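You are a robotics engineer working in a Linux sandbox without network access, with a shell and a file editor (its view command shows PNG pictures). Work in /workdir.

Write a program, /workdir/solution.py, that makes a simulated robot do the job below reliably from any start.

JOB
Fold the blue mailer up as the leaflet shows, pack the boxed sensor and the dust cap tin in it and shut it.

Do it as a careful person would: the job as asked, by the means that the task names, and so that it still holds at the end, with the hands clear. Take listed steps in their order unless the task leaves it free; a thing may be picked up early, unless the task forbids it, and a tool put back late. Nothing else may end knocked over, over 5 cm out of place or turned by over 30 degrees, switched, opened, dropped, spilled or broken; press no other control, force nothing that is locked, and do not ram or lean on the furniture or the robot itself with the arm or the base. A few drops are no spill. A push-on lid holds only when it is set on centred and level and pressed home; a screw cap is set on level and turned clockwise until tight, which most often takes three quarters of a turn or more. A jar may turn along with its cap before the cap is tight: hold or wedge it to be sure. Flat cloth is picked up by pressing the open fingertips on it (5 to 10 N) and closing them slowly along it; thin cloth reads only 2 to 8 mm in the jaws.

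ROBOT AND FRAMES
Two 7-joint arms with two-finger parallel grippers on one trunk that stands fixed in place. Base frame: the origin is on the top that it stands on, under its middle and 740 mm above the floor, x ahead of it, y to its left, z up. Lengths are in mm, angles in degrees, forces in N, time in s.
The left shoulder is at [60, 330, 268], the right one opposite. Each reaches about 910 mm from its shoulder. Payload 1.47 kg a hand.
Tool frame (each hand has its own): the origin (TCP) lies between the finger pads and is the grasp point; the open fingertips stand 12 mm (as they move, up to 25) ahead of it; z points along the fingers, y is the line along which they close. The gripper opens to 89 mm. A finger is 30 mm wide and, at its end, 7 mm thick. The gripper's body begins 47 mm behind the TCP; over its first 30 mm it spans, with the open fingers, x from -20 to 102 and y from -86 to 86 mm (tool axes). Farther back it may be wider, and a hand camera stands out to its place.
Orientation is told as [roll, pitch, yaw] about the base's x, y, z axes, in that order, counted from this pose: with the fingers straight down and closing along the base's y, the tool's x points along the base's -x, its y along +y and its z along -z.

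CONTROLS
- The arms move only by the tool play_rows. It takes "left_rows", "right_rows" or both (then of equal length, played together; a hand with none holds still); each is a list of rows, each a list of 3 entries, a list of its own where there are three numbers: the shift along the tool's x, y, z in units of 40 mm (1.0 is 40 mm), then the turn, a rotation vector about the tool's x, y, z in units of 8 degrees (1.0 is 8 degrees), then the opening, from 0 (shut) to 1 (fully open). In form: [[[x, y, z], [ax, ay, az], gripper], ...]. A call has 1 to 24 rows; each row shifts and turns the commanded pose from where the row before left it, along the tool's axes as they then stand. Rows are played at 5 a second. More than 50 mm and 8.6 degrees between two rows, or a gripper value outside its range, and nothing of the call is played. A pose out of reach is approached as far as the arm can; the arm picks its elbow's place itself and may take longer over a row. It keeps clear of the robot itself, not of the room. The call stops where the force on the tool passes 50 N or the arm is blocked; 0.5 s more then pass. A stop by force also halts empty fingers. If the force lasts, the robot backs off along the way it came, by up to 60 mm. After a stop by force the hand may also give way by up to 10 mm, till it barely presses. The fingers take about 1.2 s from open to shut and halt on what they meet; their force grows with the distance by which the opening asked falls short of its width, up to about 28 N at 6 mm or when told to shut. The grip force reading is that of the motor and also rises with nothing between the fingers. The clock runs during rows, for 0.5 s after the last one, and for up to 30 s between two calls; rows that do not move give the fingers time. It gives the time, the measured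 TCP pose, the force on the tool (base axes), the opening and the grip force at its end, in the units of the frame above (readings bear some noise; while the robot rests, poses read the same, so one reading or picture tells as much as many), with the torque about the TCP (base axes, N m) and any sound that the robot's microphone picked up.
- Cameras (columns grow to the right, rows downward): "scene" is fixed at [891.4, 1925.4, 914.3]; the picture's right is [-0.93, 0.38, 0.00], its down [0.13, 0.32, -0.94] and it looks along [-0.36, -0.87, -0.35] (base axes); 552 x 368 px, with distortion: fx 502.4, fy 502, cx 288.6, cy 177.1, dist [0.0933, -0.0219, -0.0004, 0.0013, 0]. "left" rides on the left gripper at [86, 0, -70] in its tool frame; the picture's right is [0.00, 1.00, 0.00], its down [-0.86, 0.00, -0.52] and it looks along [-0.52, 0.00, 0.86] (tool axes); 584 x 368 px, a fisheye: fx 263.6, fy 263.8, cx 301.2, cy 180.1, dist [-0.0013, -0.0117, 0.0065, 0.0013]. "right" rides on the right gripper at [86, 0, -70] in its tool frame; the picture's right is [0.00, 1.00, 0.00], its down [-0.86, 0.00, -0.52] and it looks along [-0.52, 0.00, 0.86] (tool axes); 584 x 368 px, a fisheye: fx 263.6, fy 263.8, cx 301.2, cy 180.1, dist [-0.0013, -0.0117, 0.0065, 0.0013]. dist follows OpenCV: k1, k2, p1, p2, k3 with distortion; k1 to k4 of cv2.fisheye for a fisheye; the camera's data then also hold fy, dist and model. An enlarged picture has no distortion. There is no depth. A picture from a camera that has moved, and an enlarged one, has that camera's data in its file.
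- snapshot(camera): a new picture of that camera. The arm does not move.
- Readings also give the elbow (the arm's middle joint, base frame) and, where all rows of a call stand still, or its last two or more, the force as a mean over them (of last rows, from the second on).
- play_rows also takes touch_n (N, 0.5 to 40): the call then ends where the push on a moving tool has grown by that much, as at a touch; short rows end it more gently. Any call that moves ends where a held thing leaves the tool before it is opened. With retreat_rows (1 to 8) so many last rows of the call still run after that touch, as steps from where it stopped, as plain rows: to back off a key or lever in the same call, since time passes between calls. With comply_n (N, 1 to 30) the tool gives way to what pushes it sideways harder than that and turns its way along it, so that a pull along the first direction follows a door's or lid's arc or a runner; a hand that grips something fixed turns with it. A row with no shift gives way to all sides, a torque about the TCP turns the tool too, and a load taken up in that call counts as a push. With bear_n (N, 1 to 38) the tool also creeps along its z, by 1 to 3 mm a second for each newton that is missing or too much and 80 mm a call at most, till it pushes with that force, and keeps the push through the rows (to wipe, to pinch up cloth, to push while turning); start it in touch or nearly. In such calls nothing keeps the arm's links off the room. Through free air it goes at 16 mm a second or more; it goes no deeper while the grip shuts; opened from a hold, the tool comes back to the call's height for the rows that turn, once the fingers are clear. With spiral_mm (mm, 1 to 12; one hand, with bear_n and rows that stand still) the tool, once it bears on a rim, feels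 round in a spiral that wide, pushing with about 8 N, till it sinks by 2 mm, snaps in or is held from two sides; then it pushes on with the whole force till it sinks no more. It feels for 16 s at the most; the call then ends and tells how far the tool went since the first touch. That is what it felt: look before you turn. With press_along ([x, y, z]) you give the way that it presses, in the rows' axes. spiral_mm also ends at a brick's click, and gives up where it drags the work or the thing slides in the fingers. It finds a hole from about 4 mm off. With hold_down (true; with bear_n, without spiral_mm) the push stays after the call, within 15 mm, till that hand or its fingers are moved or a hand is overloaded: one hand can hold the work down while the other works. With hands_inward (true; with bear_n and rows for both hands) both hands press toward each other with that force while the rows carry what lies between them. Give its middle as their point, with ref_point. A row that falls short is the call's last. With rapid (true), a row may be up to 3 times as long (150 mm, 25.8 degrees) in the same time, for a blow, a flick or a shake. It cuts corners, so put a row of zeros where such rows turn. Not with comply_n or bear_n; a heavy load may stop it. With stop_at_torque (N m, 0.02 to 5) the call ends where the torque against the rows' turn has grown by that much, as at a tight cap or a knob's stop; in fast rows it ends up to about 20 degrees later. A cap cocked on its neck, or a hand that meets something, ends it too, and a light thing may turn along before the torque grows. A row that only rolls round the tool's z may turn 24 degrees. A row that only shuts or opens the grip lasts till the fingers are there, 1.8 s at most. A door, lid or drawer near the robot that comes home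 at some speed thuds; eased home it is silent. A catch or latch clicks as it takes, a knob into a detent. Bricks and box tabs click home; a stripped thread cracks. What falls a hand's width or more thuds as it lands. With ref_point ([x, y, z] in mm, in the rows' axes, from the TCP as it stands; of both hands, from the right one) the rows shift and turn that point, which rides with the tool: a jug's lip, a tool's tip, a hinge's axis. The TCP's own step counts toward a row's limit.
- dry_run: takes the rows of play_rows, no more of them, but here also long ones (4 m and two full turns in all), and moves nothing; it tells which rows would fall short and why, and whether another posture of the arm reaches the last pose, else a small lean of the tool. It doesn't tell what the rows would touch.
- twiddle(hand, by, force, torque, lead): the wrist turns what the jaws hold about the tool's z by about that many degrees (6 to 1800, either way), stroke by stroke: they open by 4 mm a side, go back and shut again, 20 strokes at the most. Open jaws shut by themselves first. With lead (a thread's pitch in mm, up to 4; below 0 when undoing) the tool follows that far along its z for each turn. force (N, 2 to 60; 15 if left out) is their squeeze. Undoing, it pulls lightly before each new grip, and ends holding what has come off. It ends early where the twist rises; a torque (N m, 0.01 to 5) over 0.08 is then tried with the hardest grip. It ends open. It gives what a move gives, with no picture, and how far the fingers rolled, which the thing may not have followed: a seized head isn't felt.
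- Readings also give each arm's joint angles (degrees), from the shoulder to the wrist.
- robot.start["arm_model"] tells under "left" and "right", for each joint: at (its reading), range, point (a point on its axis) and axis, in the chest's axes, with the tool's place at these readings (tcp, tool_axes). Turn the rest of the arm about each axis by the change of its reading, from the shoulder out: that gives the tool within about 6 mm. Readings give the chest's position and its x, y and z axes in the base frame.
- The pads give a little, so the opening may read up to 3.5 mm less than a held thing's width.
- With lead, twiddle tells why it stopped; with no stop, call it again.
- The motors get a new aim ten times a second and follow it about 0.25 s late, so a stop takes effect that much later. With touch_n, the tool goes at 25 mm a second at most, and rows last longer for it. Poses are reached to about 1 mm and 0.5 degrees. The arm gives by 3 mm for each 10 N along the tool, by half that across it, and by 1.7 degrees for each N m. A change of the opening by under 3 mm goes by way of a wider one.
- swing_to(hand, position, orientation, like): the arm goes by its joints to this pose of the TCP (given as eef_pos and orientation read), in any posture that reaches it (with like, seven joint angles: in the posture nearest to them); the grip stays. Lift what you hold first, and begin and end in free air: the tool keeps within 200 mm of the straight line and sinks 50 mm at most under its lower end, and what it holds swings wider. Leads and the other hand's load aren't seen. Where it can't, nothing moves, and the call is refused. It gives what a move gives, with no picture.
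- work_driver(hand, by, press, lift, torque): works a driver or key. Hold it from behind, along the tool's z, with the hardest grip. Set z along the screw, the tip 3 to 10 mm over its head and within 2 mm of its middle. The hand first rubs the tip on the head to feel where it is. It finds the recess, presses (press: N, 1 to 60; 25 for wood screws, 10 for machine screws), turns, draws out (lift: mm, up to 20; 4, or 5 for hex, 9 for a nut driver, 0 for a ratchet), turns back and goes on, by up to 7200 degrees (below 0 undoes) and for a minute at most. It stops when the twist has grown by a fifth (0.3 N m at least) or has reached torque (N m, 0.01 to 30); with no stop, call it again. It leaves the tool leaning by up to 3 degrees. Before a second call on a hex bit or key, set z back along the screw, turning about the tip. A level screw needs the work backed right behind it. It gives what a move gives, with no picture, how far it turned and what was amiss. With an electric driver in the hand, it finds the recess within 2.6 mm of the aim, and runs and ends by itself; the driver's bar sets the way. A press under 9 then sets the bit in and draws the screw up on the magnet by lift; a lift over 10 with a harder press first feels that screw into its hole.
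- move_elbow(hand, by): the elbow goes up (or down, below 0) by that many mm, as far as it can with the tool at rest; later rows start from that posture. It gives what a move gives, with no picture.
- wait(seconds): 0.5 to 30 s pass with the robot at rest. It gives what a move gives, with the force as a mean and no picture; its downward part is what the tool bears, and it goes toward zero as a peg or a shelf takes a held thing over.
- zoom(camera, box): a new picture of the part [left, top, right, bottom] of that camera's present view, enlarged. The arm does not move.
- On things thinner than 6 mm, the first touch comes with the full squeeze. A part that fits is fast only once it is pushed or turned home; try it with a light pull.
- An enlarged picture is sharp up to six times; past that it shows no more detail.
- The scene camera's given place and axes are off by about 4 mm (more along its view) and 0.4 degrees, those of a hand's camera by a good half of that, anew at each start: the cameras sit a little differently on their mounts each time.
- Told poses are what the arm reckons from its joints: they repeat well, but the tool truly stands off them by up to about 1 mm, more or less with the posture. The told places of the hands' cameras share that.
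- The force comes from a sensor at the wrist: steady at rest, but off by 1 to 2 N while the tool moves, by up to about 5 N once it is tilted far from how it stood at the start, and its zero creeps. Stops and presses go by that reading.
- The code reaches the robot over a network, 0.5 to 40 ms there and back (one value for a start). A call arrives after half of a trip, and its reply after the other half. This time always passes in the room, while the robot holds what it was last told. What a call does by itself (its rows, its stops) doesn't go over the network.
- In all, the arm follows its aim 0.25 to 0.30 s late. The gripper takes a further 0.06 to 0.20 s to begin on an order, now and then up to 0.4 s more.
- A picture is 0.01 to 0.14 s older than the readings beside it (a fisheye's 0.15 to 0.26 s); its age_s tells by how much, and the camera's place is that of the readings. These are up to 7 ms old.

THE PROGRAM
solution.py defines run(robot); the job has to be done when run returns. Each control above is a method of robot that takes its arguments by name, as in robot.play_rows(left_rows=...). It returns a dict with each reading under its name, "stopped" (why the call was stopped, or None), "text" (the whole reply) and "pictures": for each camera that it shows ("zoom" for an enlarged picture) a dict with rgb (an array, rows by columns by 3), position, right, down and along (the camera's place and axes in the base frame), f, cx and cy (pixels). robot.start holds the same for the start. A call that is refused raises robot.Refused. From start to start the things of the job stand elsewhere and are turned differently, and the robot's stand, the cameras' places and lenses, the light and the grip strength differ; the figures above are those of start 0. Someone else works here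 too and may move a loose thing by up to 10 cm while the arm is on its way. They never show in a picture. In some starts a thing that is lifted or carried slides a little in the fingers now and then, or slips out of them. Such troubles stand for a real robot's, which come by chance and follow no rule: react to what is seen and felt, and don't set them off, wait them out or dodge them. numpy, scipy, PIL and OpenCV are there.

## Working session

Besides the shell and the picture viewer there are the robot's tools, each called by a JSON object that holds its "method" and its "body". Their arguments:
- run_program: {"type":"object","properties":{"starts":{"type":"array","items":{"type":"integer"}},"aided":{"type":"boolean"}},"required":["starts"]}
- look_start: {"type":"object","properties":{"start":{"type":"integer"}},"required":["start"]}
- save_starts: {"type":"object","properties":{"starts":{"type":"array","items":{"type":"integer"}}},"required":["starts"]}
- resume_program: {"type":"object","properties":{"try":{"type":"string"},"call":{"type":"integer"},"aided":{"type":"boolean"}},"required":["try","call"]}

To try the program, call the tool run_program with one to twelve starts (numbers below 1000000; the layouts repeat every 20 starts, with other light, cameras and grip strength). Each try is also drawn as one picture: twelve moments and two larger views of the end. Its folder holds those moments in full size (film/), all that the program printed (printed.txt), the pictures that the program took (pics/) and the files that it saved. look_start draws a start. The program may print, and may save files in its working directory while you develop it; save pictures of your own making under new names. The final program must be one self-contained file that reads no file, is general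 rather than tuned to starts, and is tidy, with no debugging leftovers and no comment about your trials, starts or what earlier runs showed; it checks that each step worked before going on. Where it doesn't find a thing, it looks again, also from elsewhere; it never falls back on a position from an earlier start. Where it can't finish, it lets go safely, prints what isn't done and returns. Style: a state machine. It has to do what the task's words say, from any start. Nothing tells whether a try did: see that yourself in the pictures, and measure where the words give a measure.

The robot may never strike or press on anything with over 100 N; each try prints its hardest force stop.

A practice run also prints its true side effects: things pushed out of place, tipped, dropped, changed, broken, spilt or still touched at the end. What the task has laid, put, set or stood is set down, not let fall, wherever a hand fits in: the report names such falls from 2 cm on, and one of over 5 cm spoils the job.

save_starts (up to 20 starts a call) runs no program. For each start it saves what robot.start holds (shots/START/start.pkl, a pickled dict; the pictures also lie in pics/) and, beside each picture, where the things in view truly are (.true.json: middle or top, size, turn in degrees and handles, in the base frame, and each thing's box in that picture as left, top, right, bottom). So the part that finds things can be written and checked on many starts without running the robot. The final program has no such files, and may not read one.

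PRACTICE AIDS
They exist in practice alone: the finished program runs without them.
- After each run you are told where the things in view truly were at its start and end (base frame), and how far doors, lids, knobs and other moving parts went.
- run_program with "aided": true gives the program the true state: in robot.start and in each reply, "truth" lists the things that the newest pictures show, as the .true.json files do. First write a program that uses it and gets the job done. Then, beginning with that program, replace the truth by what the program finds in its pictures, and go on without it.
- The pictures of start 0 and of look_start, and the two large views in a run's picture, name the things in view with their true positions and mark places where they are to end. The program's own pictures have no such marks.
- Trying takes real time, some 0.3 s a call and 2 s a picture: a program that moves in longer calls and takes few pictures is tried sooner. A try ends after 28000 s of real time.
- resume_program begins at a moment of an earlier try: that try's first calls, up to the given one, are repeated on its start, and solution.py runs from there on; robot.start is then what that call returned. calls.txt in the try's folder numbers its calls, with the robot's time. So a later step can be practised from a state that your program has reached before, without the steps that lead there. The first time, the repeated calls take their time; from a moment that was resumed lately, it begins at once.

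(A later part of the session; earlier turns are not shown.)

```bash
cd /workdir && cat src/a_geom.py src/b_arm.py
```

```text
"""Folds the blue mailer as its leaflet shows, packs the sensor and the tin, and shuts it.

Lengths are in mm and angles in degrees. The mailer's own frame has its origin under the middle
of the floor, y toward the lid and z up. A "place" is [x, y, yaw] in the base frame.
"""
import re
from collections import Counter, namedtuple
from contextlib import suppress
from itertools import islice, product
from operator import itemgetter

import cv2
import numpy as np
from scipy.sparse import csr_matrix
from scipy.sparse.csgraph import dijkstra
from scipy.spatial.transform import Rotation


# ---------------------------------------------------------------- geometry

def vec(*values):
    return np.array(values, float)


def unit(v):
    return np.asarray(v, float) / np.linalg.norm(v)


def sin(angle):
    return np.sin(np.radians(angle))


def cos(angle):
    return np.cos(np.radians(angle))


def wrap(angle, period=360):
    return (angle + period / 2) % period - period / 2


def rot_x(angle):
    c, s = cos(angle), sin(angle)
    return np.array([[1, 0, 0], [0, c, -s], [0, s, c]])


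def rot_y(angle):
    c, s = cos(angle), sin(angle)
    return np.array([[c, 0, s], [0, 1, 0], [-s, 0, c]])


def rot_z(angle):
    c, s = cos(angle), sin(angle)
    return np.array([[c, -s, 0], [s, c, 0], [0, 0, 1]])


def turn_matrix(rotvec):
    return Rotation.from_rotvec(rotvec, degrees=True).as_matrix()


def turn_vector(matrix):
    return Rotation.from_matrix(matrix).as_rotvec(degrees=True)


def heading(rot):
    return np.degrees(np.arctan2(rot[1, 0], rot[0, 0]))


def roll_pitch_yaw(rot):
    yaw = heading(rot)
    rest = rot_z(-yaw) @ rot
    return np.r_[np.degrees([np.arctan2(-rest[1, 2], rest[1, 1]), np.arctan2(-rest[2, 0], rest[0, 0])]), yaw]


def distance_to_segment(points, a, b):
    along = b - a
    t = np.clip(((points - a) * along).sum(-1) / ((along * along).sum(-1) + 1e-9), 0, 1)
    return np.linalg.norm(points - a - t[..., None] * along, axis=-1)


def to_base(place, points):
    return np.asarray(points, float) @ rot_z(place[2]).T + vec(place[0], place[1], 0)


def to_bases(places, points):
    """The same points of a thing, for each of its places."""
    x, y, yaw = places.T[..., None]
    a, b, z = points.T
    return np.stack([x + a * cos(yaw) - b * sin(yaw), y + a * sin(yaw) + b * cos(yaw), z + 0 * x], -1)


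def to_local(place, points):
    return (np.asarray(points, float) - vec(place[0], place[1], 0)) @ rot_z(place[2])


first = itemgetter(0)
UP, FRONT, BACK = vec(0, 0, 1), vec(0, -1, 0), vec(0, 1, 0)
TOOL_ZERO = np.diag([-1.0, 1.0, -1.0])
FULL_GAP = 88.8
CAMERA_SEAT = vec(86, 0, -70)

# tip is the point midway between the ends of the fingers, rot the tool's axes, gap the opening.
Pose = namedtuple("Pose", "tip rot gap")


def finger_length(gap):
    """How far the fingertips stand ahead of the TCP at this opening."""
    return np.sqrt(55.0 ** 2 - (gap / 2 - 9.0) ** 2) - 29.7


def tcp_of(pose):
    return pose.tip - pose.rot[:, 2] * finger_length(pose.gap)


def tool_axes(fingers, camera):
    z = unit(fingers)
    x = unit(camera - z * np.dot(camera, z))
    return np.column_stack([x, np.cross(z, x), z])


def upright(camera):
    return tool_axes(-UP, camera)


def shifted(pose, by):
    return pose._replace(tip=pose.tip + np.asarray(by, float))


def at_height(pose, z):
    return pose._replace(tip=vec(pose.tip[0], pose.tip[1], z))


def opened(pose, gap):
    return pose._replace(gap=gap)


def same_pose(a, b):
    return abs(a.tip - b.tip).max() < 1 and abs(a.rot - b.rot).max() < 0.01 and a.gap == b.gap


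def swung(pose, rot, about):
    return Pose(about + rot @ (pose.tip - about), rot @ pose.rot, pose.gap)


def placed(place, path):
    """A path given in a thing's own frame, in the base frame."""
    return [Pose(to_base(place, p.tip), rot_z(place[2]) @ p.rot, p.gap) for p in path]


def subdivided(path, step, turn):
    """The poses after the first one, with others put in so that no step is longer than given."""
    poses = []
    for a, b in zip(path, path[1:]):
        spin = turn_vector(a.rot.T @ b.rot)
        size = max(np.linalg.norm(b.tip - a.tip) / step, np.linalg.norm(spin) / turn,
                   abs(b.gap - a.gap) / 12)
        count = max(1, int(np.ceil(size - 1e-6)))
        for t in np.arange(1, count) / count:
            poses.append(Pose(a.tip + (b.tip - a.tip) * t, a.rot @ turn_matrix(spin * t),
                              a.gap + (b.gap - a.gap) * t))
        poses.append(b)
    return poses


class Trouble(Exception):
    """A step did not work."""


# ---------------------------------------------------------------- arms

# The trunk's post between the arms, as capsules: two ends and a radius.
POST = [(vec(0, 0, 0), vec(0, 0, 60), 47), (vec(-10, 0, 110), vec(-60, 0, 110), 55),
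        (vec(-40, 0, 100), vec(-200, 0, 900), 20)]
WRIST, ARM_SPAN = 247, 700   # from the TCP to the wrist, and from there to the shoulder at most
LINK_RADII = vec(62, 62, 58, 52, 52, 55, 52, 50, 50, 50, 48, 52)
HAND_RADII = np.r_[LINK_RADII[-4:], 24, 22, 20, 20, 14, 14]
LEAFLET = vec(96.5, 210, 265)   # it stands like a tent: half its depth, half its width, its height

# What the robot faces from one side of the table: the leaflet's place, and the x of the room's wall.
Backdrop = namedtuple("Backdrop", "leaflet wall")


def backdrop_room(backdrop, points):
    """How far the points are from the leaflet, the wall and the odds and ends that lie along it."""
    if backdrop is None:
        return np.full(points.shape[:-1], np.inf)
    x, y, z = np.moveaxis(abs(to_local(backdrop.leaflet, points)), -1, 0)
    beyond = np.array([0.94 * (x - LEAFLET[0] * (1 - z / LEAFLET[2])), y - LEAFLET[1], z - LEAFLET[2]])
    leaflet = np.linalg.norm(np.maximum(beyond, 0), axis=0) + np.minimum(beyond.max(0), 0)
    wall = backdrop.wall - points[..., 0]
    return np.minimum(leaflet, np.clip(z - 80, wall - 140, wall))


class Kinematics:
    """One arm's joints. Every method works on a stack of postures."""

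    def __init__(self, start, side):
        model = start["arm_model"][side]
        chest, origin = np.array(start["chest axes"]).T, np.array(start["chest position"])
        self.zero, self.limits = np.array(model["at"]), np.array(model["range"])
        self.points = np.array(model["point"]) @ chest.T + origin
        self.axes = np.array([unit(chest @ axis) for axis in model["axis"]])
        self.tcp = chest @ model["tcp"] + origin
        self.rot = chest @ Rotation.from_matrix(np.array(model["tool_axes"]).T).as_matrix()
        self.skews = np.array([np.cross(np.eye(3), axis) for axis in self.axes])
        self.foot = self.points[0] * vec(1, 1, 0)
        self.shoulder = self.foot + UP * 268

    def forward(self, q):
        """The TCP, the tool's axes, and each joint's point and axis."""
        angle = (q - self.zero)[:, :, None, None]
        turns = np.eye(3) + sin(angle) * self.skews + (1 - cos(angle)) * (self.skews @ self.skews)
        rot, shift = np.tile(np.eye(3), (len(q), 1, 1)), np.zeros((len(q), 3))
        points, axes = np.empty((2, len(q), 7, 3))
        for i in range(7):
            points[:, i], axes[:, i] = rot @ self.points[i] + shift, rot @ self.axes[i]
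            rot = rot @ turns[:, i]
            shift = points[:, i] - rot @ self.points[i]
        return rot @ self.tcp + shift, rot @ self.rot, points, axes

    def solve(self, pose, q, rounds):
        """The postures at this pose that lie nearest to q, and which of them reach it."""
        goal = tcp_of(pose)
        for _ in range(rounds):
            tcp, rot, points, axes = self.forward(q)
            spin = Rotation.from_matrix(pose.rot @ rot.transpose(0, 2, 1)).as_rotvec()
            error = np.hstack([(goal - tcp) / 300, spin])
            size = np.linalg.norm(error, axis=1)
            if size.max() < 5e-4:
                break
            columns = np.concatenate([np.cross(axes, tcp[:, None] - points) / 300, axes], 2)
            damping = (1e-4 + 0.03 * np.minimum(size, 1))[:, None, None] * np.eye(6)
            push = np.linalg.solve(columns.transpose(0, 2, 1) @ columns + damping, error[..., None])
            step = np.degrees(columns @ push)[..., 0]
            step *= np.minimum(1, 30 / (abs(step).max(1, keepdims=True) + 1e-9))
            q = np.clip(q + step, *self.limits.T)
        return q, size < 5e-3

    def links(self, q):
        """The middles of balls with LINK_RADII that fill the arm, from its foot to the gripper."""
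        tcp, rot, p, _ = self.forward(q)
        chain = [self.foot + UP * z + 0 * tcp for z in (50, 160, 268)]
        chain += [(p[:, 1] + p[:, 3]) / 2, p[:, 2], p[:, 3], (p[:, 3] + p[:, 4]) / 2, p[:, 4]]
        return np.stack(chain + [tcp - rot[:, :, 2] * d for d in (WRIST, 195, 145, 90)], 1)

    def room(self, q):
        """The least margin to the joints' ends, the robot itself, the table and things behind."""
        joints = np.minimum(q - self.limits[:, 0], self.limits[:, 1] - q) * vec(1, 1, 1, 2, 1, 1, 1)
        balls = self.links(q)
        outer = balls[:, 7:]
        column = distance_to_segment(outer, self.foot, self.foot + UP * 288) - 95
        upper_arm = distance_to_segment(outer, balls[:, 2:3], balls[:, 4:5]) - 95
        post = [distance_to_segment(balls[:, 5:9], a, b) - r - 45 for a, b, r in POST]
        table = balls[:, 5:9, 2] - vec(70, 55, 45, 45)
        behind = np.maximum(balls[:, 4:7, 2] - 310, balls[:, 4:7, 0] + 80)
        return np.hstack([joints, column, upper_arm, table, behind] + post).min(1)


def hand_balls(pose):
    """The middles of balls with HAND_RADII that fill the wrist, camera, knuckles and fingers."""
    knuckle, pad, end = 33 + 0.38 * pose.gap, pose.gap / 2 + 3, finger_length(pose.gap) - 14
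    local = [(0, 0, -d) for d in (WRIST, 195, 145, 90)]
    local += [(93, 0, -82), (-32, 0, -127), (0, knuckle, -52), (0, -knuckle, -52), (0, pad, end), (0, -pad, end)]
    return tcp_of(pose) + np.array(local) @ pose.rot.T


def gap_between(balls, radii, others, other_radii):
    distance = np.linalg.norm(balls[..., :, None, :] - others, axis=-1)
    return (distance - radii[:, None] - other_radii).min((-1, -2))


def hands_gap(poses, other_poses):
    """The least room between a hand in any of the poses and one in any of the others."""
    balls = np.array([hand_balls(pose) for pose in poses])
    return min(gap_between(balls, HAND_RADII, hand_balls(pose), HAND_RADII).min() for pose in other_poses)


Plan = namedtuple("Plan", "score postures")


class Hand:
    """Moves one gripper along paths of poses, and plans postures that reach them."""

    def __init__(self, session, side):
        self.session, self.side = session, side
        self.sign = 1 if side == "left" else -1
        self.arm = Kinematics(session.reading, side)
        self.other = self.backdrop = None
        self.gap = min(FULL_GAP, float(self.read("finger_gap")))
        self.mount_error = np.zeros(6)
        self.take_readings()

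    def read(self, name):
        return np.array(self.session.reading[f"{self.side}_{name}"], float)

    @property
    def measured(self):
        rot = Rotation.from_euler("xyz", self.read("orientation"), degrees=True).as_matrix() @ TOOL_ZERO
        gap = min(FULL_GAP, float(self.read("finger_gap")))
        return Pose(self.read("eef_pos") + rot[:, 2] * finger_length(gap), rot, gap)

    @property
    def pose(self):
        """The pose that the hand was last told."""
        return Pose(self.tcp + self.rot[:, 2] * finger_length(self.gap), self.rot, self.gap)

    @property
    def posture(self):
        return self.read("joint angles")[None]

    def take_readings(self):
        """Takes the measured pose for the commanded one; true while nothing pushes the hand."""
        self.tcp, self.rot = self.read("eef_pos"), self.measured.rot

    def play(self, rows, **options):
        reply = self.session.call("play_rows", **{f"{self.side}_rows": rows}, **options)
        if reply["stopped"] or "bear_n" in options or "out of reach" in reply["text"]:
            self.take_readings()
        return reply

    def row_to(self, pose, last_gap):
        # A very small change of the opening goes by way of a wider one, so it is put off.
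        if pose.gap == last_gap or min(abs(pose.gap - self.gap), abs(pose.gap - last_gap)) >= 4:
            self.gap = pose.gap
        tcp = tcp_of(opened(pose, self.gap))
        row = [(self.rot.T @ (tcp - self.tcp) / 40).tolist(),
               (turn_vector(self.rot.T @ pose.rot) / 8).tolist(), float(self.gap / FULL_GAP)]
        self.tcp, self.rot = tcp, pose.rot
        return row

    def move(self, path, step=35, turn=7, rest=0, **options):
        """Goes along the path, then rests for some rows. True if it ended at a touch."""
        path = list(path)
        while len(path) > 1 and same_pose(path[0], self.pose):
            path.pop(0)
        poses = subdivided([self.pose] + path, step, turn) + path[-1:] * rest
        for _ in range(len(poses) // 24 + 7):
            poses[:1] = subdivided([self.pose, poses[0]], step + 1, turn + 0.1)
            why = self.play([self.row_to(pose, path[-1].gap) for pose in poses[:24]], **options)["stopped"]
            if why and "held thing left" not in why:
                if "touch_n" in options:
                    return True
                raise Trouble(f"the {self.side} hand was stopped: {why}")
            row = re.search(r"row (\d+)", why or "row 25")
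            del poses[:int(row.group(1)) - 1 if row else 0]
            if not poses:
                return False
        raise Trouble(f"the {self.side} hand keeps being stopped")

    def grip(self, gap, rest=2):
        self.move([opened(self.pose, gap)], rest=rest)

    def press_down(self, force, rows=7, **options):
        still = [[0, 0, 0], [0, 0, 0], float(self.gap / FULL_GAP)]
        self.play([still] * rows, bear_n=force, press_along=(self.rot.T @ -UP).tolist(), **options)

    def bear(self, force, sideways=None):
        """Sinks from just above its work until it pushes down with the force, and stays like that.

        If a sideways push is given, that is then set too.
        """
        idle = self.read("force")
        for _ in range(9):
            felt = self.read("force") - idle
            missing = -UP * (force - felt[2])
            if sideways is not None and felt[2] > 0.7 * force:
                missing[:2] = (sideways + felt)[:2]
            if missing[2] > -2 and np.hypot(*missing[:2]) < 2.5:
                return
            self.move([shifted(self.pose, missing / vec(5, 5, 4))], step=3, rest=2)
        if felt[2] < 0.7 * force:
            raise Trouble(f"the {self.side} hand finds nothing to bear on")

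    def plan(self, path, beside=None):
        """The best way to follow the path, with the other arm in the postures `beside` if given."""
        wrist = tcp_of(path[0]) - path[0].rot[:, 2] * WRIST - self.arm.foot
        heading = np.degrees(np.arctan2(wrist[1], wrist[0])) * self.arm.axes[0, 2]
        seeds = [(heading - 0.7 * elbow, -20, elbow, 140, 0, 60, roll)
                 for elbow in (-60, -30, 0, 30, 60) for roll in (-120, 0, 120)]
        q, reached = self.arm.solve(path[0], np.array(seeds, float), 30)
        return self.follow(path, q[reached], beside)

    def plan_from(self, path, height, beside=None):
        return self.plan([self.above(path[0], height)] + path, beside)

    def above(self, pose, height):
        """The pose raised to the height, and drawn in toward the shoulder if it would be out of reach."""
        pose = at_height(pose, max(height, pose.tip[2]))
        *out, rise = hand_balls(pose)[0] - self.arm.shoulder
        excess = np.linalg.norm(out) - np.sqrt(max(0, (ARM_SPAN - 30) ** 2 - rise ** 2))
        return shifted(pose, -unit([*out, 0]) * np.clip(excess, 0, 70))

    def follow(self, path, q, beside):
        """Follows the path from each of the postures q, and gives the one with the most room."""
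        steps = path[:1] + subdivided([opened(pose, 40) for pose in path], 70, 14)
        score = np.full(len(q), min(25, self.hand_room(path + steps)), float)
        trail = np.empty((len(q), 0, 7))
        others = None if beside is None else self.other.arm.links(beside).reshape(-1, 3)
        for pose in steps:
            if not len(q):
                break
            after, reached = self.arm.solve(pose, q, 10)
            balls, radii = self.arm.links(after)[:, :-2], LINK_RADII[:-2]
            score = np.minimum(score, self.arm.room(after))
            score = np.minimum(score, (backdrop_room(self.backdrop, balls) - radii).min(1) - 15)
            if others is not None:
                score = np.minimum(score, gap_between(balls, radii, others, np.tile(LINK_RADII, len(beside))) - 25)
            keep = reached & (abs(after - q).max(1) < 50) & (score > -10)
            trail = np.concatenate([trail, after[:, None]], 1)[keep]
            q, score = after[keep], score[keep]
        if not len(q):
            return Plan(-99, None)
        score -= 0.05 * abs(trail[:, 0, 2]) + 0.4 * np.maximum(abs(trail[..., 2:5:2]).max(1) - (60, 90), 0).sum(1)
        best = np.argmax(score - 0.01 * abs(trail[:, 0] - self.posture).max(1))
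        return Plan(score[best], trail[best])

    def hand_room(self, poses):
        return self.ball_room(np.array([hand_balls(pose) for pose in poses])).min()

    def ball_room(self, balls):
        """The margin of a hand's balls to the post, the arms' columns, the other shoulder and the backdrop."""
        columns = [(hand.arm.foot, hand.arm.foot + UP * 288, 60) for hand in (self, self.other)]
        shoulder = np.linalg.norm(balls[:, :5] - self.other.arm.shoulder, axis=-1) - vec(198, 198, 198, 198, 160)
        trunk = [distance_to_segment(balls[:, 3:], a, b) - r - HAND_RADII[3:] + 8 for a, b, r in POST + columns]
        return np.hstack([shoulder / 2, backdrop_room(self.backdrop, balls) - HAND_RADII - 10] + trunk).min(1)

    def rough_score(self, path, places):
        """A quick bound on the score of a path in a thing's frame, for each of the thing's places."""
        score = np.full(len(places), 25.0)
        for pose in path:
            left = score > -10
            balls = to_bases(places[left], hand_balls(pose))
            span = np.linalg.norm(balls[:, 0] - self.arm.shoulder, axis=1)
            score[left] = np.min([score[left], self.ball_room(balls), (span - 190) / 2, (ARM_SPAN - span) / 3], 0)
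        return score

    def swing(self, pose, posture):
        """Goes by the joints. False if the robot finds no way."""
        try:
            reply = self.session.call("swing_to", hand=self.side, like=posture.tolist(),
                                      position=tcp_of(opened(pose, self.gap)).tolist(),
                                      orientation=roll_pitch_yaw(pose.rot @ TOOL_ZERO).tolist())
        except self.session.robot.Refused:
            return False
        self.take_readings()
        if reply["stopped"]:
            raise Trouble(f"the {self.side} hand was stopped: {reply['stopped']}")
        return True

    def travel(self, path, height):
        """Goes over `height` to the start of the path, in a posture that reaches all of it."""
        above = opened(self.above(path[0], height), self.gap)
        work, beside = [above] + list(path), self.other.posture
        plan = self.plan(work, beside)
        if plan.postures is None:
            raise Trouble(f"the {self.side} hand cannot reach its work")
        self.take_readings()
        if self.pose.tip[2] < height - 5:
            self.move([self.above(self.pose, height)], step=48)
        enough = min(plan.score, 18) - 3
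        straight = [self.pose] + subdivided([self.pose, above], 50, 20)
        if (self.follow([self.pose] + work, self.posture, beside).score < enough
                or self.hand_room(straight) < 15 or hands_gap(straight, [self.other.pose]) < 10):
            if self.backdrop:
                way_out, work, plan = self.detour(work, beside)
                self.move([way_out], step=48)
            if not self.swing(work[0], plan.postures[0]):
                self.move(self.joint_way(work[0], plan.postures[0]), step=48, turn=8.4)
                if self.follow(work, self.posture, beside).score < enough:
                    self.swing(work[0], plan.postures[0])
        self.move([above, path[0]], step=48, turn=8.4)
        if np.linalg.norm(self.measured.tip - path[0].tip) > 15:
            raise Trouble(f"the {self.side} hand did not get to its work")

    def detour(self, work, beside):
        """Where a swing past the backdrop begins, the path that it leads into, and that path's plan."""
        def gates(pose):
            balls = hand_balls(pose)
            lift = UP * max(0, LEAFLET[2] + 60 - (balls[:, 2] - HAND_RADII).min())
            out = (balls[0] - self.arm.foot) * vec(1, 1, 0)
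            return [shifted(pose, lift * share - unit(out) * max(0, np.linalg.norm(out) - span))
                    for share, span in ((1, 430), (1, 520), (0.5, 400), (0.5, 520), (0, 400), (0, ARM_SPAN))]

        exits = [(gate, self.follow([self.pose, gate], self.posture, beside)) for gate in gates(self.pose)]
        entries = [(gate, self.plan([gate] + work, beside)) for gate in gates(work[0])]
        best = (-10,)
        for (start, leaving), (end, plan) in product(exits, entries):
            if leaving.postures is not None and plan.postures is not None:
                room = self.swing_room(leaving.postures[-1], plan.postures[0])
                score = min(room - 40, plan.score, leaving.score + 10, 15)
                best = max(best, (score, start, [end] + work, plan), key=first)
        if len(best) == 1:
            raise Trouble(f"the {self.side} hand has no way round the leaflet")
        return best[1:]

    def swing_room(self, start, end):
        """The arm's margin to the backdrop while its joints turn from one posture to another."""
        postures = np.linspace(start, end, 20)
        tcps, rots, _, _ = self.arm.forward(postures)
        hand = [hand_balls(Pose(tcp + rot[:, 2] * 25, rot, FULL_GAP)) for tcp, rot in zip(tcps, rots)]
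        return min((backdrop_room(self.backdrop, np.array(hand)) - HAND_RADII).min(),
                   (backdrop_room(self.backdrop, self.arm.links(postures)) - LINK_RADII).min())

    def joint_way(self, goal, posture):
        """Poses that lead to the goal as the joints would, but without sinking on the way."""
        change = posture - self.posture
        share = np.linspace(0, 1, int(abs(change).max() / 20) + 3)[1:-1]
        tcps, rots, _, _ = self.arm.forward(self.posture + change * share[:, None])
        tips = tcps + rots[:, :, 2] * finger_length(self.gap)
        tips[:, 2] = np.maximum(tips[:, 2], np.interp(share, [0, 1], [self.pose.tip[2], goal.tip[2]]))
        return [Pose(tip, rot, self.gap) for tip, rot in zip(tips, rots)] + [goal]


class Session:
    """The robot, its newest readings and the clicks that it has heard."""

    def __init__(self, robot):
        self.robot, self.reading, self.clicks = robot, robot.start, 0

    def call(self, control, **arguments):
        reply = getattr(self.robot, control)(**arguments)
        if "left_eef_pos" in reply:
            self.reading = reply
        heard = re.search(r"heard:(.*)", reply.get("text", ""))
        self.clicks += heard.group(1).count("click") if heard else 0
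        return reply

    def wait(self, seconds):
        self.call("wait", seconds=seconds)
```

```bash
cd /workdir && sed -n 1,540p src/e_job.py
```

```text
# ---------------------------------------------------------------- the job

# Where the mailer is worked on, which hand holds its front wall there, and how.
Station = namedtuple("Station", "place holder grip")
# A piece of work and what it asks of a station. `usual` is the station on an open table, and
# `holds` are the holders and grips that would do. `folds` are the shapes that the mailer takes.
# The free hand must manage one path of each list in `work`, the holder one of each in `after`,
# and the holder must be able to turn the front wall to the angle `bend`.
Task = namedtuple("Task", "name usual holds folds work after bend", defaults=[90])
SIDES = ("left", "right")


def front_wall_task():
    usual = Station(vec(260, 80, 100), "left", Grip(0, 1))
    lifts = [front_lift_path(x, camera) for x, camera in product((30, -30), (-1, 1))]
    holds = [floor_press_path(0, azimuth, camera) for azimuth, camera in product((25, 90, 155), (-1, 1))]
    folds = [{"front": angle} for angle in (0, 20, 90)]
    return Task("front wall", usual, list(product(SIDES, [usual.grip])), folds, [lifts], [holds])


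def back_wall_task():
    usual, spare = Station(vec(298, 100, 184), "left", Grip(-40, -1)), Grip(55, -1)
    folds = [{"front": 90, "outer-": 20, "back": angle} for angle in (10, 45, 90, 145)]
    lever = [under_lid(0, 100)] + [under_lid(a) for a in range(0, 131, 26)] + sum(back_wall_push()[:2], [])
    return Task("back wall", usual, list(product(SIDES, (usual.grip, spare))), folds, [[lever]],
                [[path[1:] for path in floor_hold_paths(spare)], flap_hold_paths()])


def set_task(usual):
    holds = [(side, Grip(x, camera)) for side, x, camera in product(SIDES, (-40, 40), (-1, 1))]
    return Task("set", usual, holds, [{"front": 90}], [], [], 146)


def side_task(side):
    usual = Station(vec(260, -30 * side, 90 - 20 * side), SIDES[side > 0], Grip(-55 * side, -side))
    work = sum([*ear_path(side, 1), *ear_path(side, -1), back_wall_nudge(side)[0], *side_wall_paths(side)], [])
    return Task(f"side {side}", usual, list(product(SIDES, [usual.grip])), [{"outer" + suffix(side): 20}], [[work]], [])


def lid_task(side):
    usual = Station(vec(270, -80 * side, 90 - 30 * side), SIDES[side > 0], Grip(0, -side))
    work = sum(wing_path(side) + (tuck_path(side) if side < 0 else ()), [])
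    return Task(f"lid {side}", usual, list(product(SIDES, [usual.grip])), [{}], [[work]], [])


def pack_task(usual):
    inside = [Pose(vec(x, 0, z), nodding(FRONT, 8), 78) for x, z in ((-37, 150), (-17, 8), (29, 8), (29, 150))]
    return Task("pack", usual, [("right", usual.grip)], [{}], [], [[inside]])


def shut_task(usual):
    return Task("shut", usual, list(product(SIDES, [usual.grip])), [{}], [[backstop_path()]], [[sum(shut_paths(0), [])]])


FRONT_WALL_TASK, BACK_WALL_TASK = front_wall_task(), back_wall_task()
SET_TASK = set_task(BACK_WALL_TASK.usual)
SIDE_TASKS = {side: side_task(side) for side in (-1, 1)}
LID_TASKS = {side: lid_task(side) for side in (-1, 1)}
PACK_TASK, SHUT_TASK = pack_task(SIDE_TASKS[1].usual), shut_task(LID_TASKS[-1].usual)
PARKING = {SENSOR.name: vec(295, -280), TIN.name: vec(290, -370)}
ASIDE = -278              # the y beyond which an item is out of the mailer's way
HANDOVER = vec(260, 80)   # within reach of both hands
LANE = 210                # the x along which a hand passes between the post and the leaflet
SENSOR_SPOT, TIN_SPOT = vec(-37, 0), vec(29, 1)
GOOD_SCORE, FAIR_SCORE = 15, 2
HOLD_FORCE, LIGHT_HOLD_FORCE, DRAG_FORCE = 27, 16, 8
SIDE_CREASES = ("outer", "top", "inner")

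Hold = namedtuple("Hold", "hand grip place")
# Where an item is carried: the tool's axes there, the way, how high it is lifted and where it lands.
Goal = namedtuple("Goal", "rot way lift floor")


def partner(item):
    return TIN if item is SENSOR else SENSOR


class Workbench:
    """Both hands, what they know of the things, and the skills that several steps share."""

    def __init__(self, robot):
        self.session = Session(robot)
        self.left, self.right = self.hands = Hand(self.session, "left"), Hand(self.session, "right")
        self.left.other, self.right.other = self.right, self.left
        self.mailer = self.table = self.bare = self.hold = None
        self.items, self.stations = {}, {}
        self.views = []
        self.front_rest = 50
        self.retry = 0

    # ---- moving

    @property
    def clear_height(self):
        return 350 if self.mailer is None else max(130, self.mailer.outline()[:, 2].max() + 80)

    @property
    def backdrop(self):
        return self.left.backdrop

    def is_holding(self, hand):
        return self.hold is not None and self.hold.hand is hand

    def stand_back(self, hand, path=()):
        """Takes the hand out to its side, clear of the path, where its camera overlooks the table."""
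        for x, y in ((290, 480), (160, 630)):
            rest = Pose(vec(x, y * hand.sign, 340), upright((cos(20), sin(20) * hand.sign, 0)), FULL_GAP)
            if all(np.hypot(*(pose.tip - pose.rot[:, 2] * back - rest.tip)[:2]) > 260
                   for pose in path for back in (0, WRIST)):
                break
        if np.linalg.norm(hand.pose.tip - rest.tip) > 10:
            hand.travel([rest], self.clear_height)

    def go(self, hand, path):
        """Brings the hand to the start of the path; the other one makes room unless it holds."""
        if not self.is_holding(hand.other):
            self.stand_back(hand.other, path)
        hand.travel(path, self.clear_height)

    def approach(self, hand, path):
        """Like go, but a hand that is already near goes straight."""
        if np.linalg.norm(hand.pose.tip - path[0].tip) < 130:
            hand.move(path[:1])
        else:
            self.go(hand, path)

    def withdraw(self):
        """Opens the hands a little and draws them back and up, wherever they are."""
        if self.hold:
            self.hold = None
            self.mailer.expect("front", self.front_rest, 15)
        for hand in self.hands:
            hand.take_readings()
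            if hand.pose.tip[2] > self.clear_height - 10:
                continue
            away = unit((hand.pose.tip - hand.rot[:, 2] * 100 - to_base(self.mailer.place, (0, 30, 0))) * (1, 1, 0))
            try:
                hand.grip(min(FULL_GAP, hand.measured.gap + 16) if hand.measured.gap > 1.5 else 0)
                out = backed_off(hand.pose, 45)
                hand.move([out, shifted(out, away * 50 + UP * 40)])
            except Trouble:
                continue

    # ---- looking

    def snap(self, hands=None):
        self.session.wait(0.5)
        self.views = [View(hand, self.session.call("snapshot", camera=hand.side)["pictures"][hand.side])
                      for hand in hands or self.hands]
        return self.views

    def look(self, moved=8, tolerance=2.0):
        """Fits the mailer to both cameras' present views. False if they don't pin it down."""
        views = self.snap()
        for spread in (moved, 30, 70):
            fit = fit_mailer(views, self.mailer.shape, np.r_[spread, spread, spread / 3, self.mailer.slack])
            if fit.agreement > 0.55:
                self.mailer.shape = fit.shape
                return fit.doubt[:2].max() < tolerance
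        return False

    def decide(self, guesses, moved=8):
        """Takes, of several guesses at some creases' angles, the one that explains the views best."""
        views = self.snap()
        for spread in (moved, 30, 70):
            fits = []
            for guess in guesses:
                self.mailer.expect_all(guess)
                fit = fit_mailer(views, self.mailer.shape, np.r_[spread, spread, spread / 3, self.mailer.slack])
                fits.append((fit.overlap, fit, self.mailer.slack.copy()))
            _, fit, slack = max(fits, key=first)
            if fit.agreement > 0.35:
                self.mailer.shape, self.mailer.slack = fit.shape, slack
                return
        raise Trouble("the mailer is not seen as it should be")

    def viewpoints(self, hand, azimuths, distance):
        """Poses within reach from which the hand's camera sees the mailer, one for each azimuth."""
        middle = to_base(self.mailer.place, (0, 25, 0))
        for azimuth in azimuths:
            for aside in (0, 100, 200):
                pose = viewing(middle + vec(0, aside * hand.sign, 0), azimuth, distance)
                if hands_gap([pose], [hand.other.pose]) > 60 and hand.plan([pose], hand.other.posture).score > 12:
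                    yield pose
                    break

    def free_hand(self):
        if self.hold:
            return self.hold.hand.other
        return min(self.hands, key=lambda hand: np.hypot(*(hand.pose.tip - self.mailer.place)[:2]))

    def inspect(self, moved=8, hand=None):
        """Looks at the mailer from close above its front, or else from other sides."""
        hand, front = hand or self.free_hand(), self.mailer.place[2] - 90
        if not self.is_holding(hand.other):
            self.stand_back(hand.other)
        for pose in self.viewpoints(hand, front + vec(0, 45, -45, 90, -90), self.clear_height + 100):
            self.go(hand, [pose])
            if self.look(moved):
                return
        raise Trouble("the mailer is not seen as it should be")

    def locate(self, moved=8):
        if not self.look(moved, tolerance=0.6):
            self.inspect(moved)

    def expect_unmoved(self, within=25):
        before = self.mailer.place
        self.look(4)
        if np.linalg.norm(self.mailer.place - before) > within:
            raise Trouble("the mailer has been moved")

    def overlooks(self):
        """Views of the whole table, each pair from another place."""
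        for x, y in ((330, 260), (260, 170), (300, 420)):
            free = [hand for hand in self.hands if not self.is_holding(hand)]
            for hand in sorted(free, key=lambda hand: -hand.sign * hand.pose.tip[1], reverse=True):
                hand.travel([Pose(vec(x, y * hand.sign, 360), upright((1, 0, 0)), FULL_GAP)], 350)
            yield TableMap(self.snap())

    def look_ahead(self):
        """Finds out whether the robot faces the leaflet and the wall, or has them at its back."""
        for hand in sorted(self.hands, key=lambda hand: hand.sign * hand.pose.tip[1]):
            hand.travel([Pose(vec(280, 230 * hand.sign, 370), upright((-1, 0, 0)), FULL_GAP)], 370)
        table = TableMap(self.snap())
        leaflet, score = table.seek_leaflet()
        if score > 0.55:
            self.left.backdrop = self.right.backdrop = Backdrop(leaflet, table.far_edge(leaflet[0] + LEAFLET[0]))

    def spot_item(self, item, table):
        place, score = table.seek_item(item)
        if score > 0.45:
            self.items[item.name] = place
        return score > 0.45

    def seek_item(self, item):
        if not (self.spot_item(item, TableMap(self.views))
                or any(self.spot_item(item, table) for table in self.overlooks())):
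            raise Trouble(f"the {item.name} is nowhere to be seen")

    def refine_item(self, item, view):
        """Measures the item in a close view. False if it is not about where it was thought."""
        guess = self.items[item.name]
        on_card = np.linalg.norm(self.mailer.outline()[:, :2] - guess[:2], axis=1).min() < 15 or self.is_inside(item)
        place, share = fit_item(view, item, guess, CARD if on_card else 0)
        if share > 0.5:
            self.items[item.name] = place
        return share > 0.5

    def in_mailer(self, item):
        """The item's place in the mailer's frame."""
        place = self.items[item.name]
        return np.r_[to_local(self.mailer.place, (*place[:2], 0))[:2], place[2] - self.mailer.place[2]]

    def is_inside(self, item):
        return (abs(self.in_mailer(item)[:2]) < vec(65, 40)).all()

    def drag(self, goal):
        """One stroke of the open fingertips on the flat blank; it follows them most of the way."""
        start = self.mailer.place
        shift = (goal - start)[:2] * 130 / max(100, np.linalg.norm((goal - start)[:2]))
        end = start + np.r_[shift, np.clip(wrap(goal[2] - start[2]), -20, 20)]
        best = (FAIR_SCORE, None, None)
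        spots = ((0, 0), (0, -70), (110, 0), (-110, 0), (0, 130))
        for spot, lean, hand, azimuth in product(spots, (0, 15), self.hands, range(0, 360, 90)):
            press = Pose(vec(*spot, CARD + lean / 4), nodding((cos(azimuth), sin(azimuth), 0), lean), 60)
            path = placed(start, [at_height(press, 50), shifted(press, UP * 4)]) + placed(end, [press])
            best = max(best, (hand.plan_from(path, self.clear_height).score, hand, path), key=first)
            if best[0] > GOOD_SCORE:
                break
        _, hand, path = best
        if hand is None:
            raise Trouble("the blank is out of reach")
        self.go(hand, path)
        self.expect_unmoved()
        hand.move(path[1:2], rest=2)
        idle = hand.read("force")[2]
        stroke, done = subdivided(path[1:], 6, 2), 0
        with suppress(Trouble):
            for done, pose in enumerate(stroke, 1):
                hand.bear(DRAG_FORCE - (hand.read("force")[2] - idle))
                hand.move([at_height(pose, hand.pose.tip[2])], rest=2)
        hand.move([at_height(hand.pose, 20), at_height(hand.pose, 200)])
        self.mailer.shape[:3] = start + 0.75 * (end - start) * done / len(stroke)
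        self.locate(30)

    # ---- finding room for the mailer in front of the backdrop

    def mailer_room(self, places, folds):
        """The mailer's margin at each place. Flat card slides under the post and the arms' feet."""
        points = np.unique(np.vstack([self.mailer.outline_with(fold)[::3] for fold in folds]).round(), axis=0)
        raised = points[:, 2] > 10
        rounds = [(hand.arm.foot, 70, raised) for hand in self.hands] + [(vec(0, 0), 55, raised)]
        rounds += [(self.items[item.name], 50, slice(None)) for item in (SENSOR, TIN) if not self.is_inside(item)]
        room = []
        for part in np.array_split(places, len(places) // 500 + 1):
            spots = to_bases(part, points)
            gaps = [np.linalg.norm(spots[:, which, :2] - middle[:2], axis=-1) - radius for middle, radius, which in rounds]
            room.append(np.hstack([backdrop_room(self.backdrop, spots)] + gaps).min(1))
        return np.concatenate(room)

    def carrying_room(self, places):
        """The margin of the mailer with its front wall up, and of a hand that pinches that wall."""
        pinches = [hand.rough_score([pinching(Grip(x, camera))], places)
                   for hand, x, camera in product(self.hands, (-45, 45), (-1, 1))]
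        return np.minimum(self.mailer_room(places, [{}, {"front": 90}]), 10 + np.max(pinches, 0))

    def floorplan(self):
        return Floorplan(self.mailer.place, self.carrying_room(Floorplan.PLACES))

    def station(self, task):
        if self.backdrop and task.name not in self.stations:
            self.stations[task.name] = self.seek_station(task)
        return self.stations.get(task.name, task.usual)

    def seek_station(self, task):
        """Of the places where there is room for the task, a good one that is not far to carry."""
        places = Floorplan.PLACES
        tolls = self.floorplan().cost / 150 + np.linalg.norm(places[:, :2] - HANDOVER, axis=1) / 40
        room = self.mailer_room(places, task.folds)
        places, tolls, room = places[room > 5], tolls[room > 5], room[room > 5]
        options = []
        for side, grip in task.holds:
            bounds = np.minimum(room, self.rough_score(task, getattr(self, side), grip, places))
            options += [(bound - toll, toll, Station(place, side, grip))
                        for bound, toll, place in zip(bounds, tolls, places) if bound > -10]
        best, station = -np.inf, None
        for promise, toll, option in sorted(options, key=first, reverse=True)[:200]:
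            if promise > best + 2:
                best, station = max((best, station), (self.station_score(task, option) - toll, option), key=first)
        if station:
            place, best = climb(lambda place: min(GOOD_SCORE, self.station_score(task, station._replace(place=place))),
                                station.place, vec(10, 10, 6), 1)
        if best < FAIR_SCORE:
            raise Trouble("there is no room for this step")
        return station._replace(place=place)

    def demands(self, task, holder, grip):
        """Each hand with a list of paths, of which it must manage one."""
        pinch = pinch_path(grip, self.mailer["front"], 0) + [pinching(grip, task.bend)]
        return list(product([holder], [[pinch]] + task.after)) + list(product([holder.other], task.work))

    def rough_score(self, task, holder, grip, places):
        return np.min([np.max([hand.rough_score(path, places) for path in paths], 0)
                       for hand, paths in self.demands(task, holder, grip)], 0)

    def station_score(self, task, station):
        place, holder = station.place, getattr(self, station.holder)
        score, posture = self.mailer_room(place[None], task.folds)[0], None
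        for hand, paths in self.demands(task, holder, station.grip):
            beside = None if hand is holder else posture
            plans = [(hand.plan_from(placed(place, path), self.clear_height, beside), hand.rough_score(path, place[None])[0])
                     for path in paths]
            plan, bound = max(plans, key=lambda pair: min(pair[0].score, pair[1]))
            score = min(score, plan.score, bound)
            if score < -10:
                break
            posture = plan.postures[-1:]
        return score

    # ---- holding the mailer by its front wall

    def way_to_pinch(self, grip):
        return self.mailer.path(pinch_path(grip, self.mailer["front"], self.mailer["floor"]))

    def pinch(self, hand, grip, later):
        """Pinches the front wall in a posture that can go on along the later path."""
        for _ in range(3):
            path = self.way_to_pinch(grip)
            self.go(hand, [shifted(path[0], UP * 30)] + path + later)
            before = self.mailer.place
            self.look(4)
            if np.linalg.norm(self.mailer.place - before) < 12:
                break
        path = self.way_to_pinch(grip)
        hand.move(path[:2])
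        hand.move(path[2:3], rest=3)
        self.hold = Hold(hand, grip, self.mailer.place)
        if not 1.2 < hand.measured.gap < 6:
            raise Trouble("the front wall is not between the fingers")
        hand.move(path[3:])
        self.mailer.expect_all({"front": (90, 2), "floor": (0, 0)})

    def carry(self, places):
        """Slides the pinched mailer through the places. False if it did not keep up with the hand."""
        hand, grip, _ = self.hold
        hand.move(carry_path(places, grip), step=25, turn=5)
        self.hold = Hold(hand, grip, places[-1])
        self.move_hold([pinching(grip)])
        self.mailer.shape[:3] = places[-1]
        held = hand.measured.gap > 1.2
        if not held:
            self.mailer.expect("front", 75, 20)
        self.locate(3 if held else 70)
        return held and (abs(self.mailer.place - places[-1]) < vec(6, 6, 3)).all()

    def move_hold(self, path, **options):
        self.hold.hand.move(placed(self.hold.place, path), **options)

    def let_go(self):
        if self.hold:
            hand, ahead = self.hold.hand, rot_z(self.hold.place[2]) @ FRONT
            hand.grip(24, rest=1)
            hand.move([shifted(hand.pose, UP * 38), shifted(hand.pose, UP * 48 + ahead * 50)])
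            self.hold = None
            self.mailer.expect("front", self.front_rest, 4 + (90 - self.front_rest) / 3)
            if 8 < self.mailer["back"] < 40:
                self.mailer.expect("floor", self.mailer["back"] / 2, self.mailer["back"] / 2)

    def legs(self, station):
        """Carries toward the station, the better ones first: hand, grip, places, and whether it ends there."""
        start, holder = self.mailer.place, getattr(self, station.holder)
        short = wrap(station.place[2] - start[2])
        ways = ([self.floorplan().way_to(station.place)] if self.backdrop else
                [way_between(start, station.place, turn) for turn in (short, short - np.copysign(360, short))])
        for share, way in product((1, 0.75, 0.5, 0.25, 0.12), ways):
            if share == 1:
                yield holder, station.grip, way, True
            if np.linalg.norm(way[-1] - start) > 20:
                for hand, x, camera in product((holder, holder.other), (-45, 45), (-1, 1)):
                    yield hand, Grip(x, camera), way[:max(1, int(len(way) * share))], False

    def next_leg(self, station, bend):
        best = (FAIR_SCORE, None)
        for hand, grip, places, last in self.legs(station):
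            later = carry_path(places, grip) + placed(places[-1], [pinching(grip, bend if last else 90)])
            score = hand.plan_from(self.way_to_pinch(grip) + later, self.clear_height).score
            best = max(best, (score, (hand, grip, places, later, last)), key=first)
            if best[0] > 3 * FAIR_SCORE:
                break
        if best[1] is None:
            raise Trouble("neither hand can carry the mailer from where it is")
        return best[1]

    def is_at(self, station):
        return (abs(Floorplan.offset(self.mailer.place, station.place)) < vec(15, 15, 7)).all()

    def bring_to(self, task):
        """Ends with the mailer held at the task's station. Gives the hand that is free to work."""
        station = self.station(task)
        holder = getattr(self, station.holder)
        if self.hold and self.hold[:2] == (holder, station.grip) and self.is_at(station):
            return holder.other
        for _ in range(7):
            self.let_go()
            self.locate()
            hand, grip, places, later, last = self.next_leg(station, task.bend)
            self.pinch(hand, grip, later)
            if self.carry(places) and last:
                return holder.other
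        raise Trouble("the mailer does not get to its place")

    def leave_at(self, task):
        """Ends with the mailer standing free at the task's station. Gives that station's holder."""
        station = self.station(task)
        if not self.is_at(station):
            self.bring_to(task)
        self.let_go()
        return getattr(self, station.holder)

    # ---- moving the items

    def pick_path(self, item, rot):
        place, low = self.items[item.name], 5.5 + 16 * np.hypot(*rot[:2, 2])
        return [Pose(vec(place[0], place[1], z), rot, gap) for z, gap in
                ((110, 78), (32, 78), (low, 78), (low, item.width - 12))]

    def finger_room(self, item, pose):
        other = partner(item)
        rim = to_base(self.items[other.name], [(x, y, 0) for x, y in other.outline])
        pads = [at_height(pose, 0).tip + pose.rot[:, 1] * s * 46 + pose.rot[:, 0] * t * 12 for s in (1, -1) for t in (1, -1)]
        return min(distance_to_segment(np.array(pads), a, b).min() for a, b in zip(rim, np.roll(rim, 1, 0)))

    def transfer_path(self, item, turn, goal):
        """Picks the item, turns it by `turn` on the goal's way and sets it down."""
        pick = self.pick_path(item, rot_z(-turn) @ goal.rot)
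        low, shut = pick[-1].tip[2], pick[-1].gap
        over = [Pose(vec(x, y, low + goal.lift), goal.rot, shut) for x, y in goal.way]
        down = at_height(over[-1], low + goal.floor - 0.3)
        return pick + [at_height(pick[-1], low + goal.lift)] + over + [down, opened(down, item.width + 6)]

    def plan_transfer(self, item, goals):
        """The hand, turn and goal that suit best. The fingers close across the item's width."""
        options = []
        for hand, goal in product(self.hands if self.retry == 2 else self.hands[::-1], goals):
            along = heading(goal.rot) - self.items[item.name][2]
            for turn in sorted(wrap(along + np.arange(0, 360, 45 if item is TIN else 180)), key=abs):
                path = self.transfer_path(item, turn, goal)
                score = min(hand.plan(path).score, 3 * (self.finger_room(item, path[2]) - 3))
                options.append((score, hand, turn, goal))
                if score > (FAIR_SCORE if self.retry else GOOD_SCORE):
                    return options[-1]
        return max(options, key=first)

    def pick(self, item, goals):
        """Lifts the item. Gives the hand that has it, and its path from there to one of the goals."""
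        for _ in range(4):
            score, hand, turn, goal = self.plan_transfer(item, goals)
            if score < 0:
                raise Trouble(f"the {item.name} is out of reach")
            self.go(hand, self.transfer_path(item, turn, goal))
            before = self.items[item.name]
            if not self.refine_item(item, self.snap([hand])[0]):
                self.seek_item(item)
                continue
            change = self.items[item.name] - before
            if np.linalg.norm(change) > 25:
                continue
            path = self.transfer_path(item, turn - change[2], goal)
            hand.move(path[:2])
            if hand.move(path[2:3], step=5, touch_n=12) and hand.measured.tip[2] > path[2].tip[2] + 7:
                hand.move(path[:1])
                continue
            hand.move(path[3:4], rest=2)
            hand.move(path[4:5], step=25)
            if self.has_item(hand, item):
                return hand, path[4:]
            hand.move(path[:1])
        raise Trouble(f"the {item.name} could not be picked up")

    def carried(self, item, start, end):
        """The item's place after the hand has carried it from one pose to another."""
        return np.r_[end.tip[:2], self.items[item.name][2] + heading(end.rot) - heading(start.rot)]

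    def has_item(self, hand, item):
        return abs(hand.measured.gap - item.width) < 6

    def set_down(self, hand, item, above, down, free):
        """False if the item was lost on the way."""
        if not self.has_item(hand, item):
            return False
        hand.move([above, shifted(down, UP * 12)], step=25)
        hand.move([down], step=5, touch_n=8)
        held = self.has_item(hand, item)
        hand.move([at_height(free, hand.pose.tip[2])], rest=2)
        hand.move([at_height(free, 110)])
        return held


class Job(Workbench):
```

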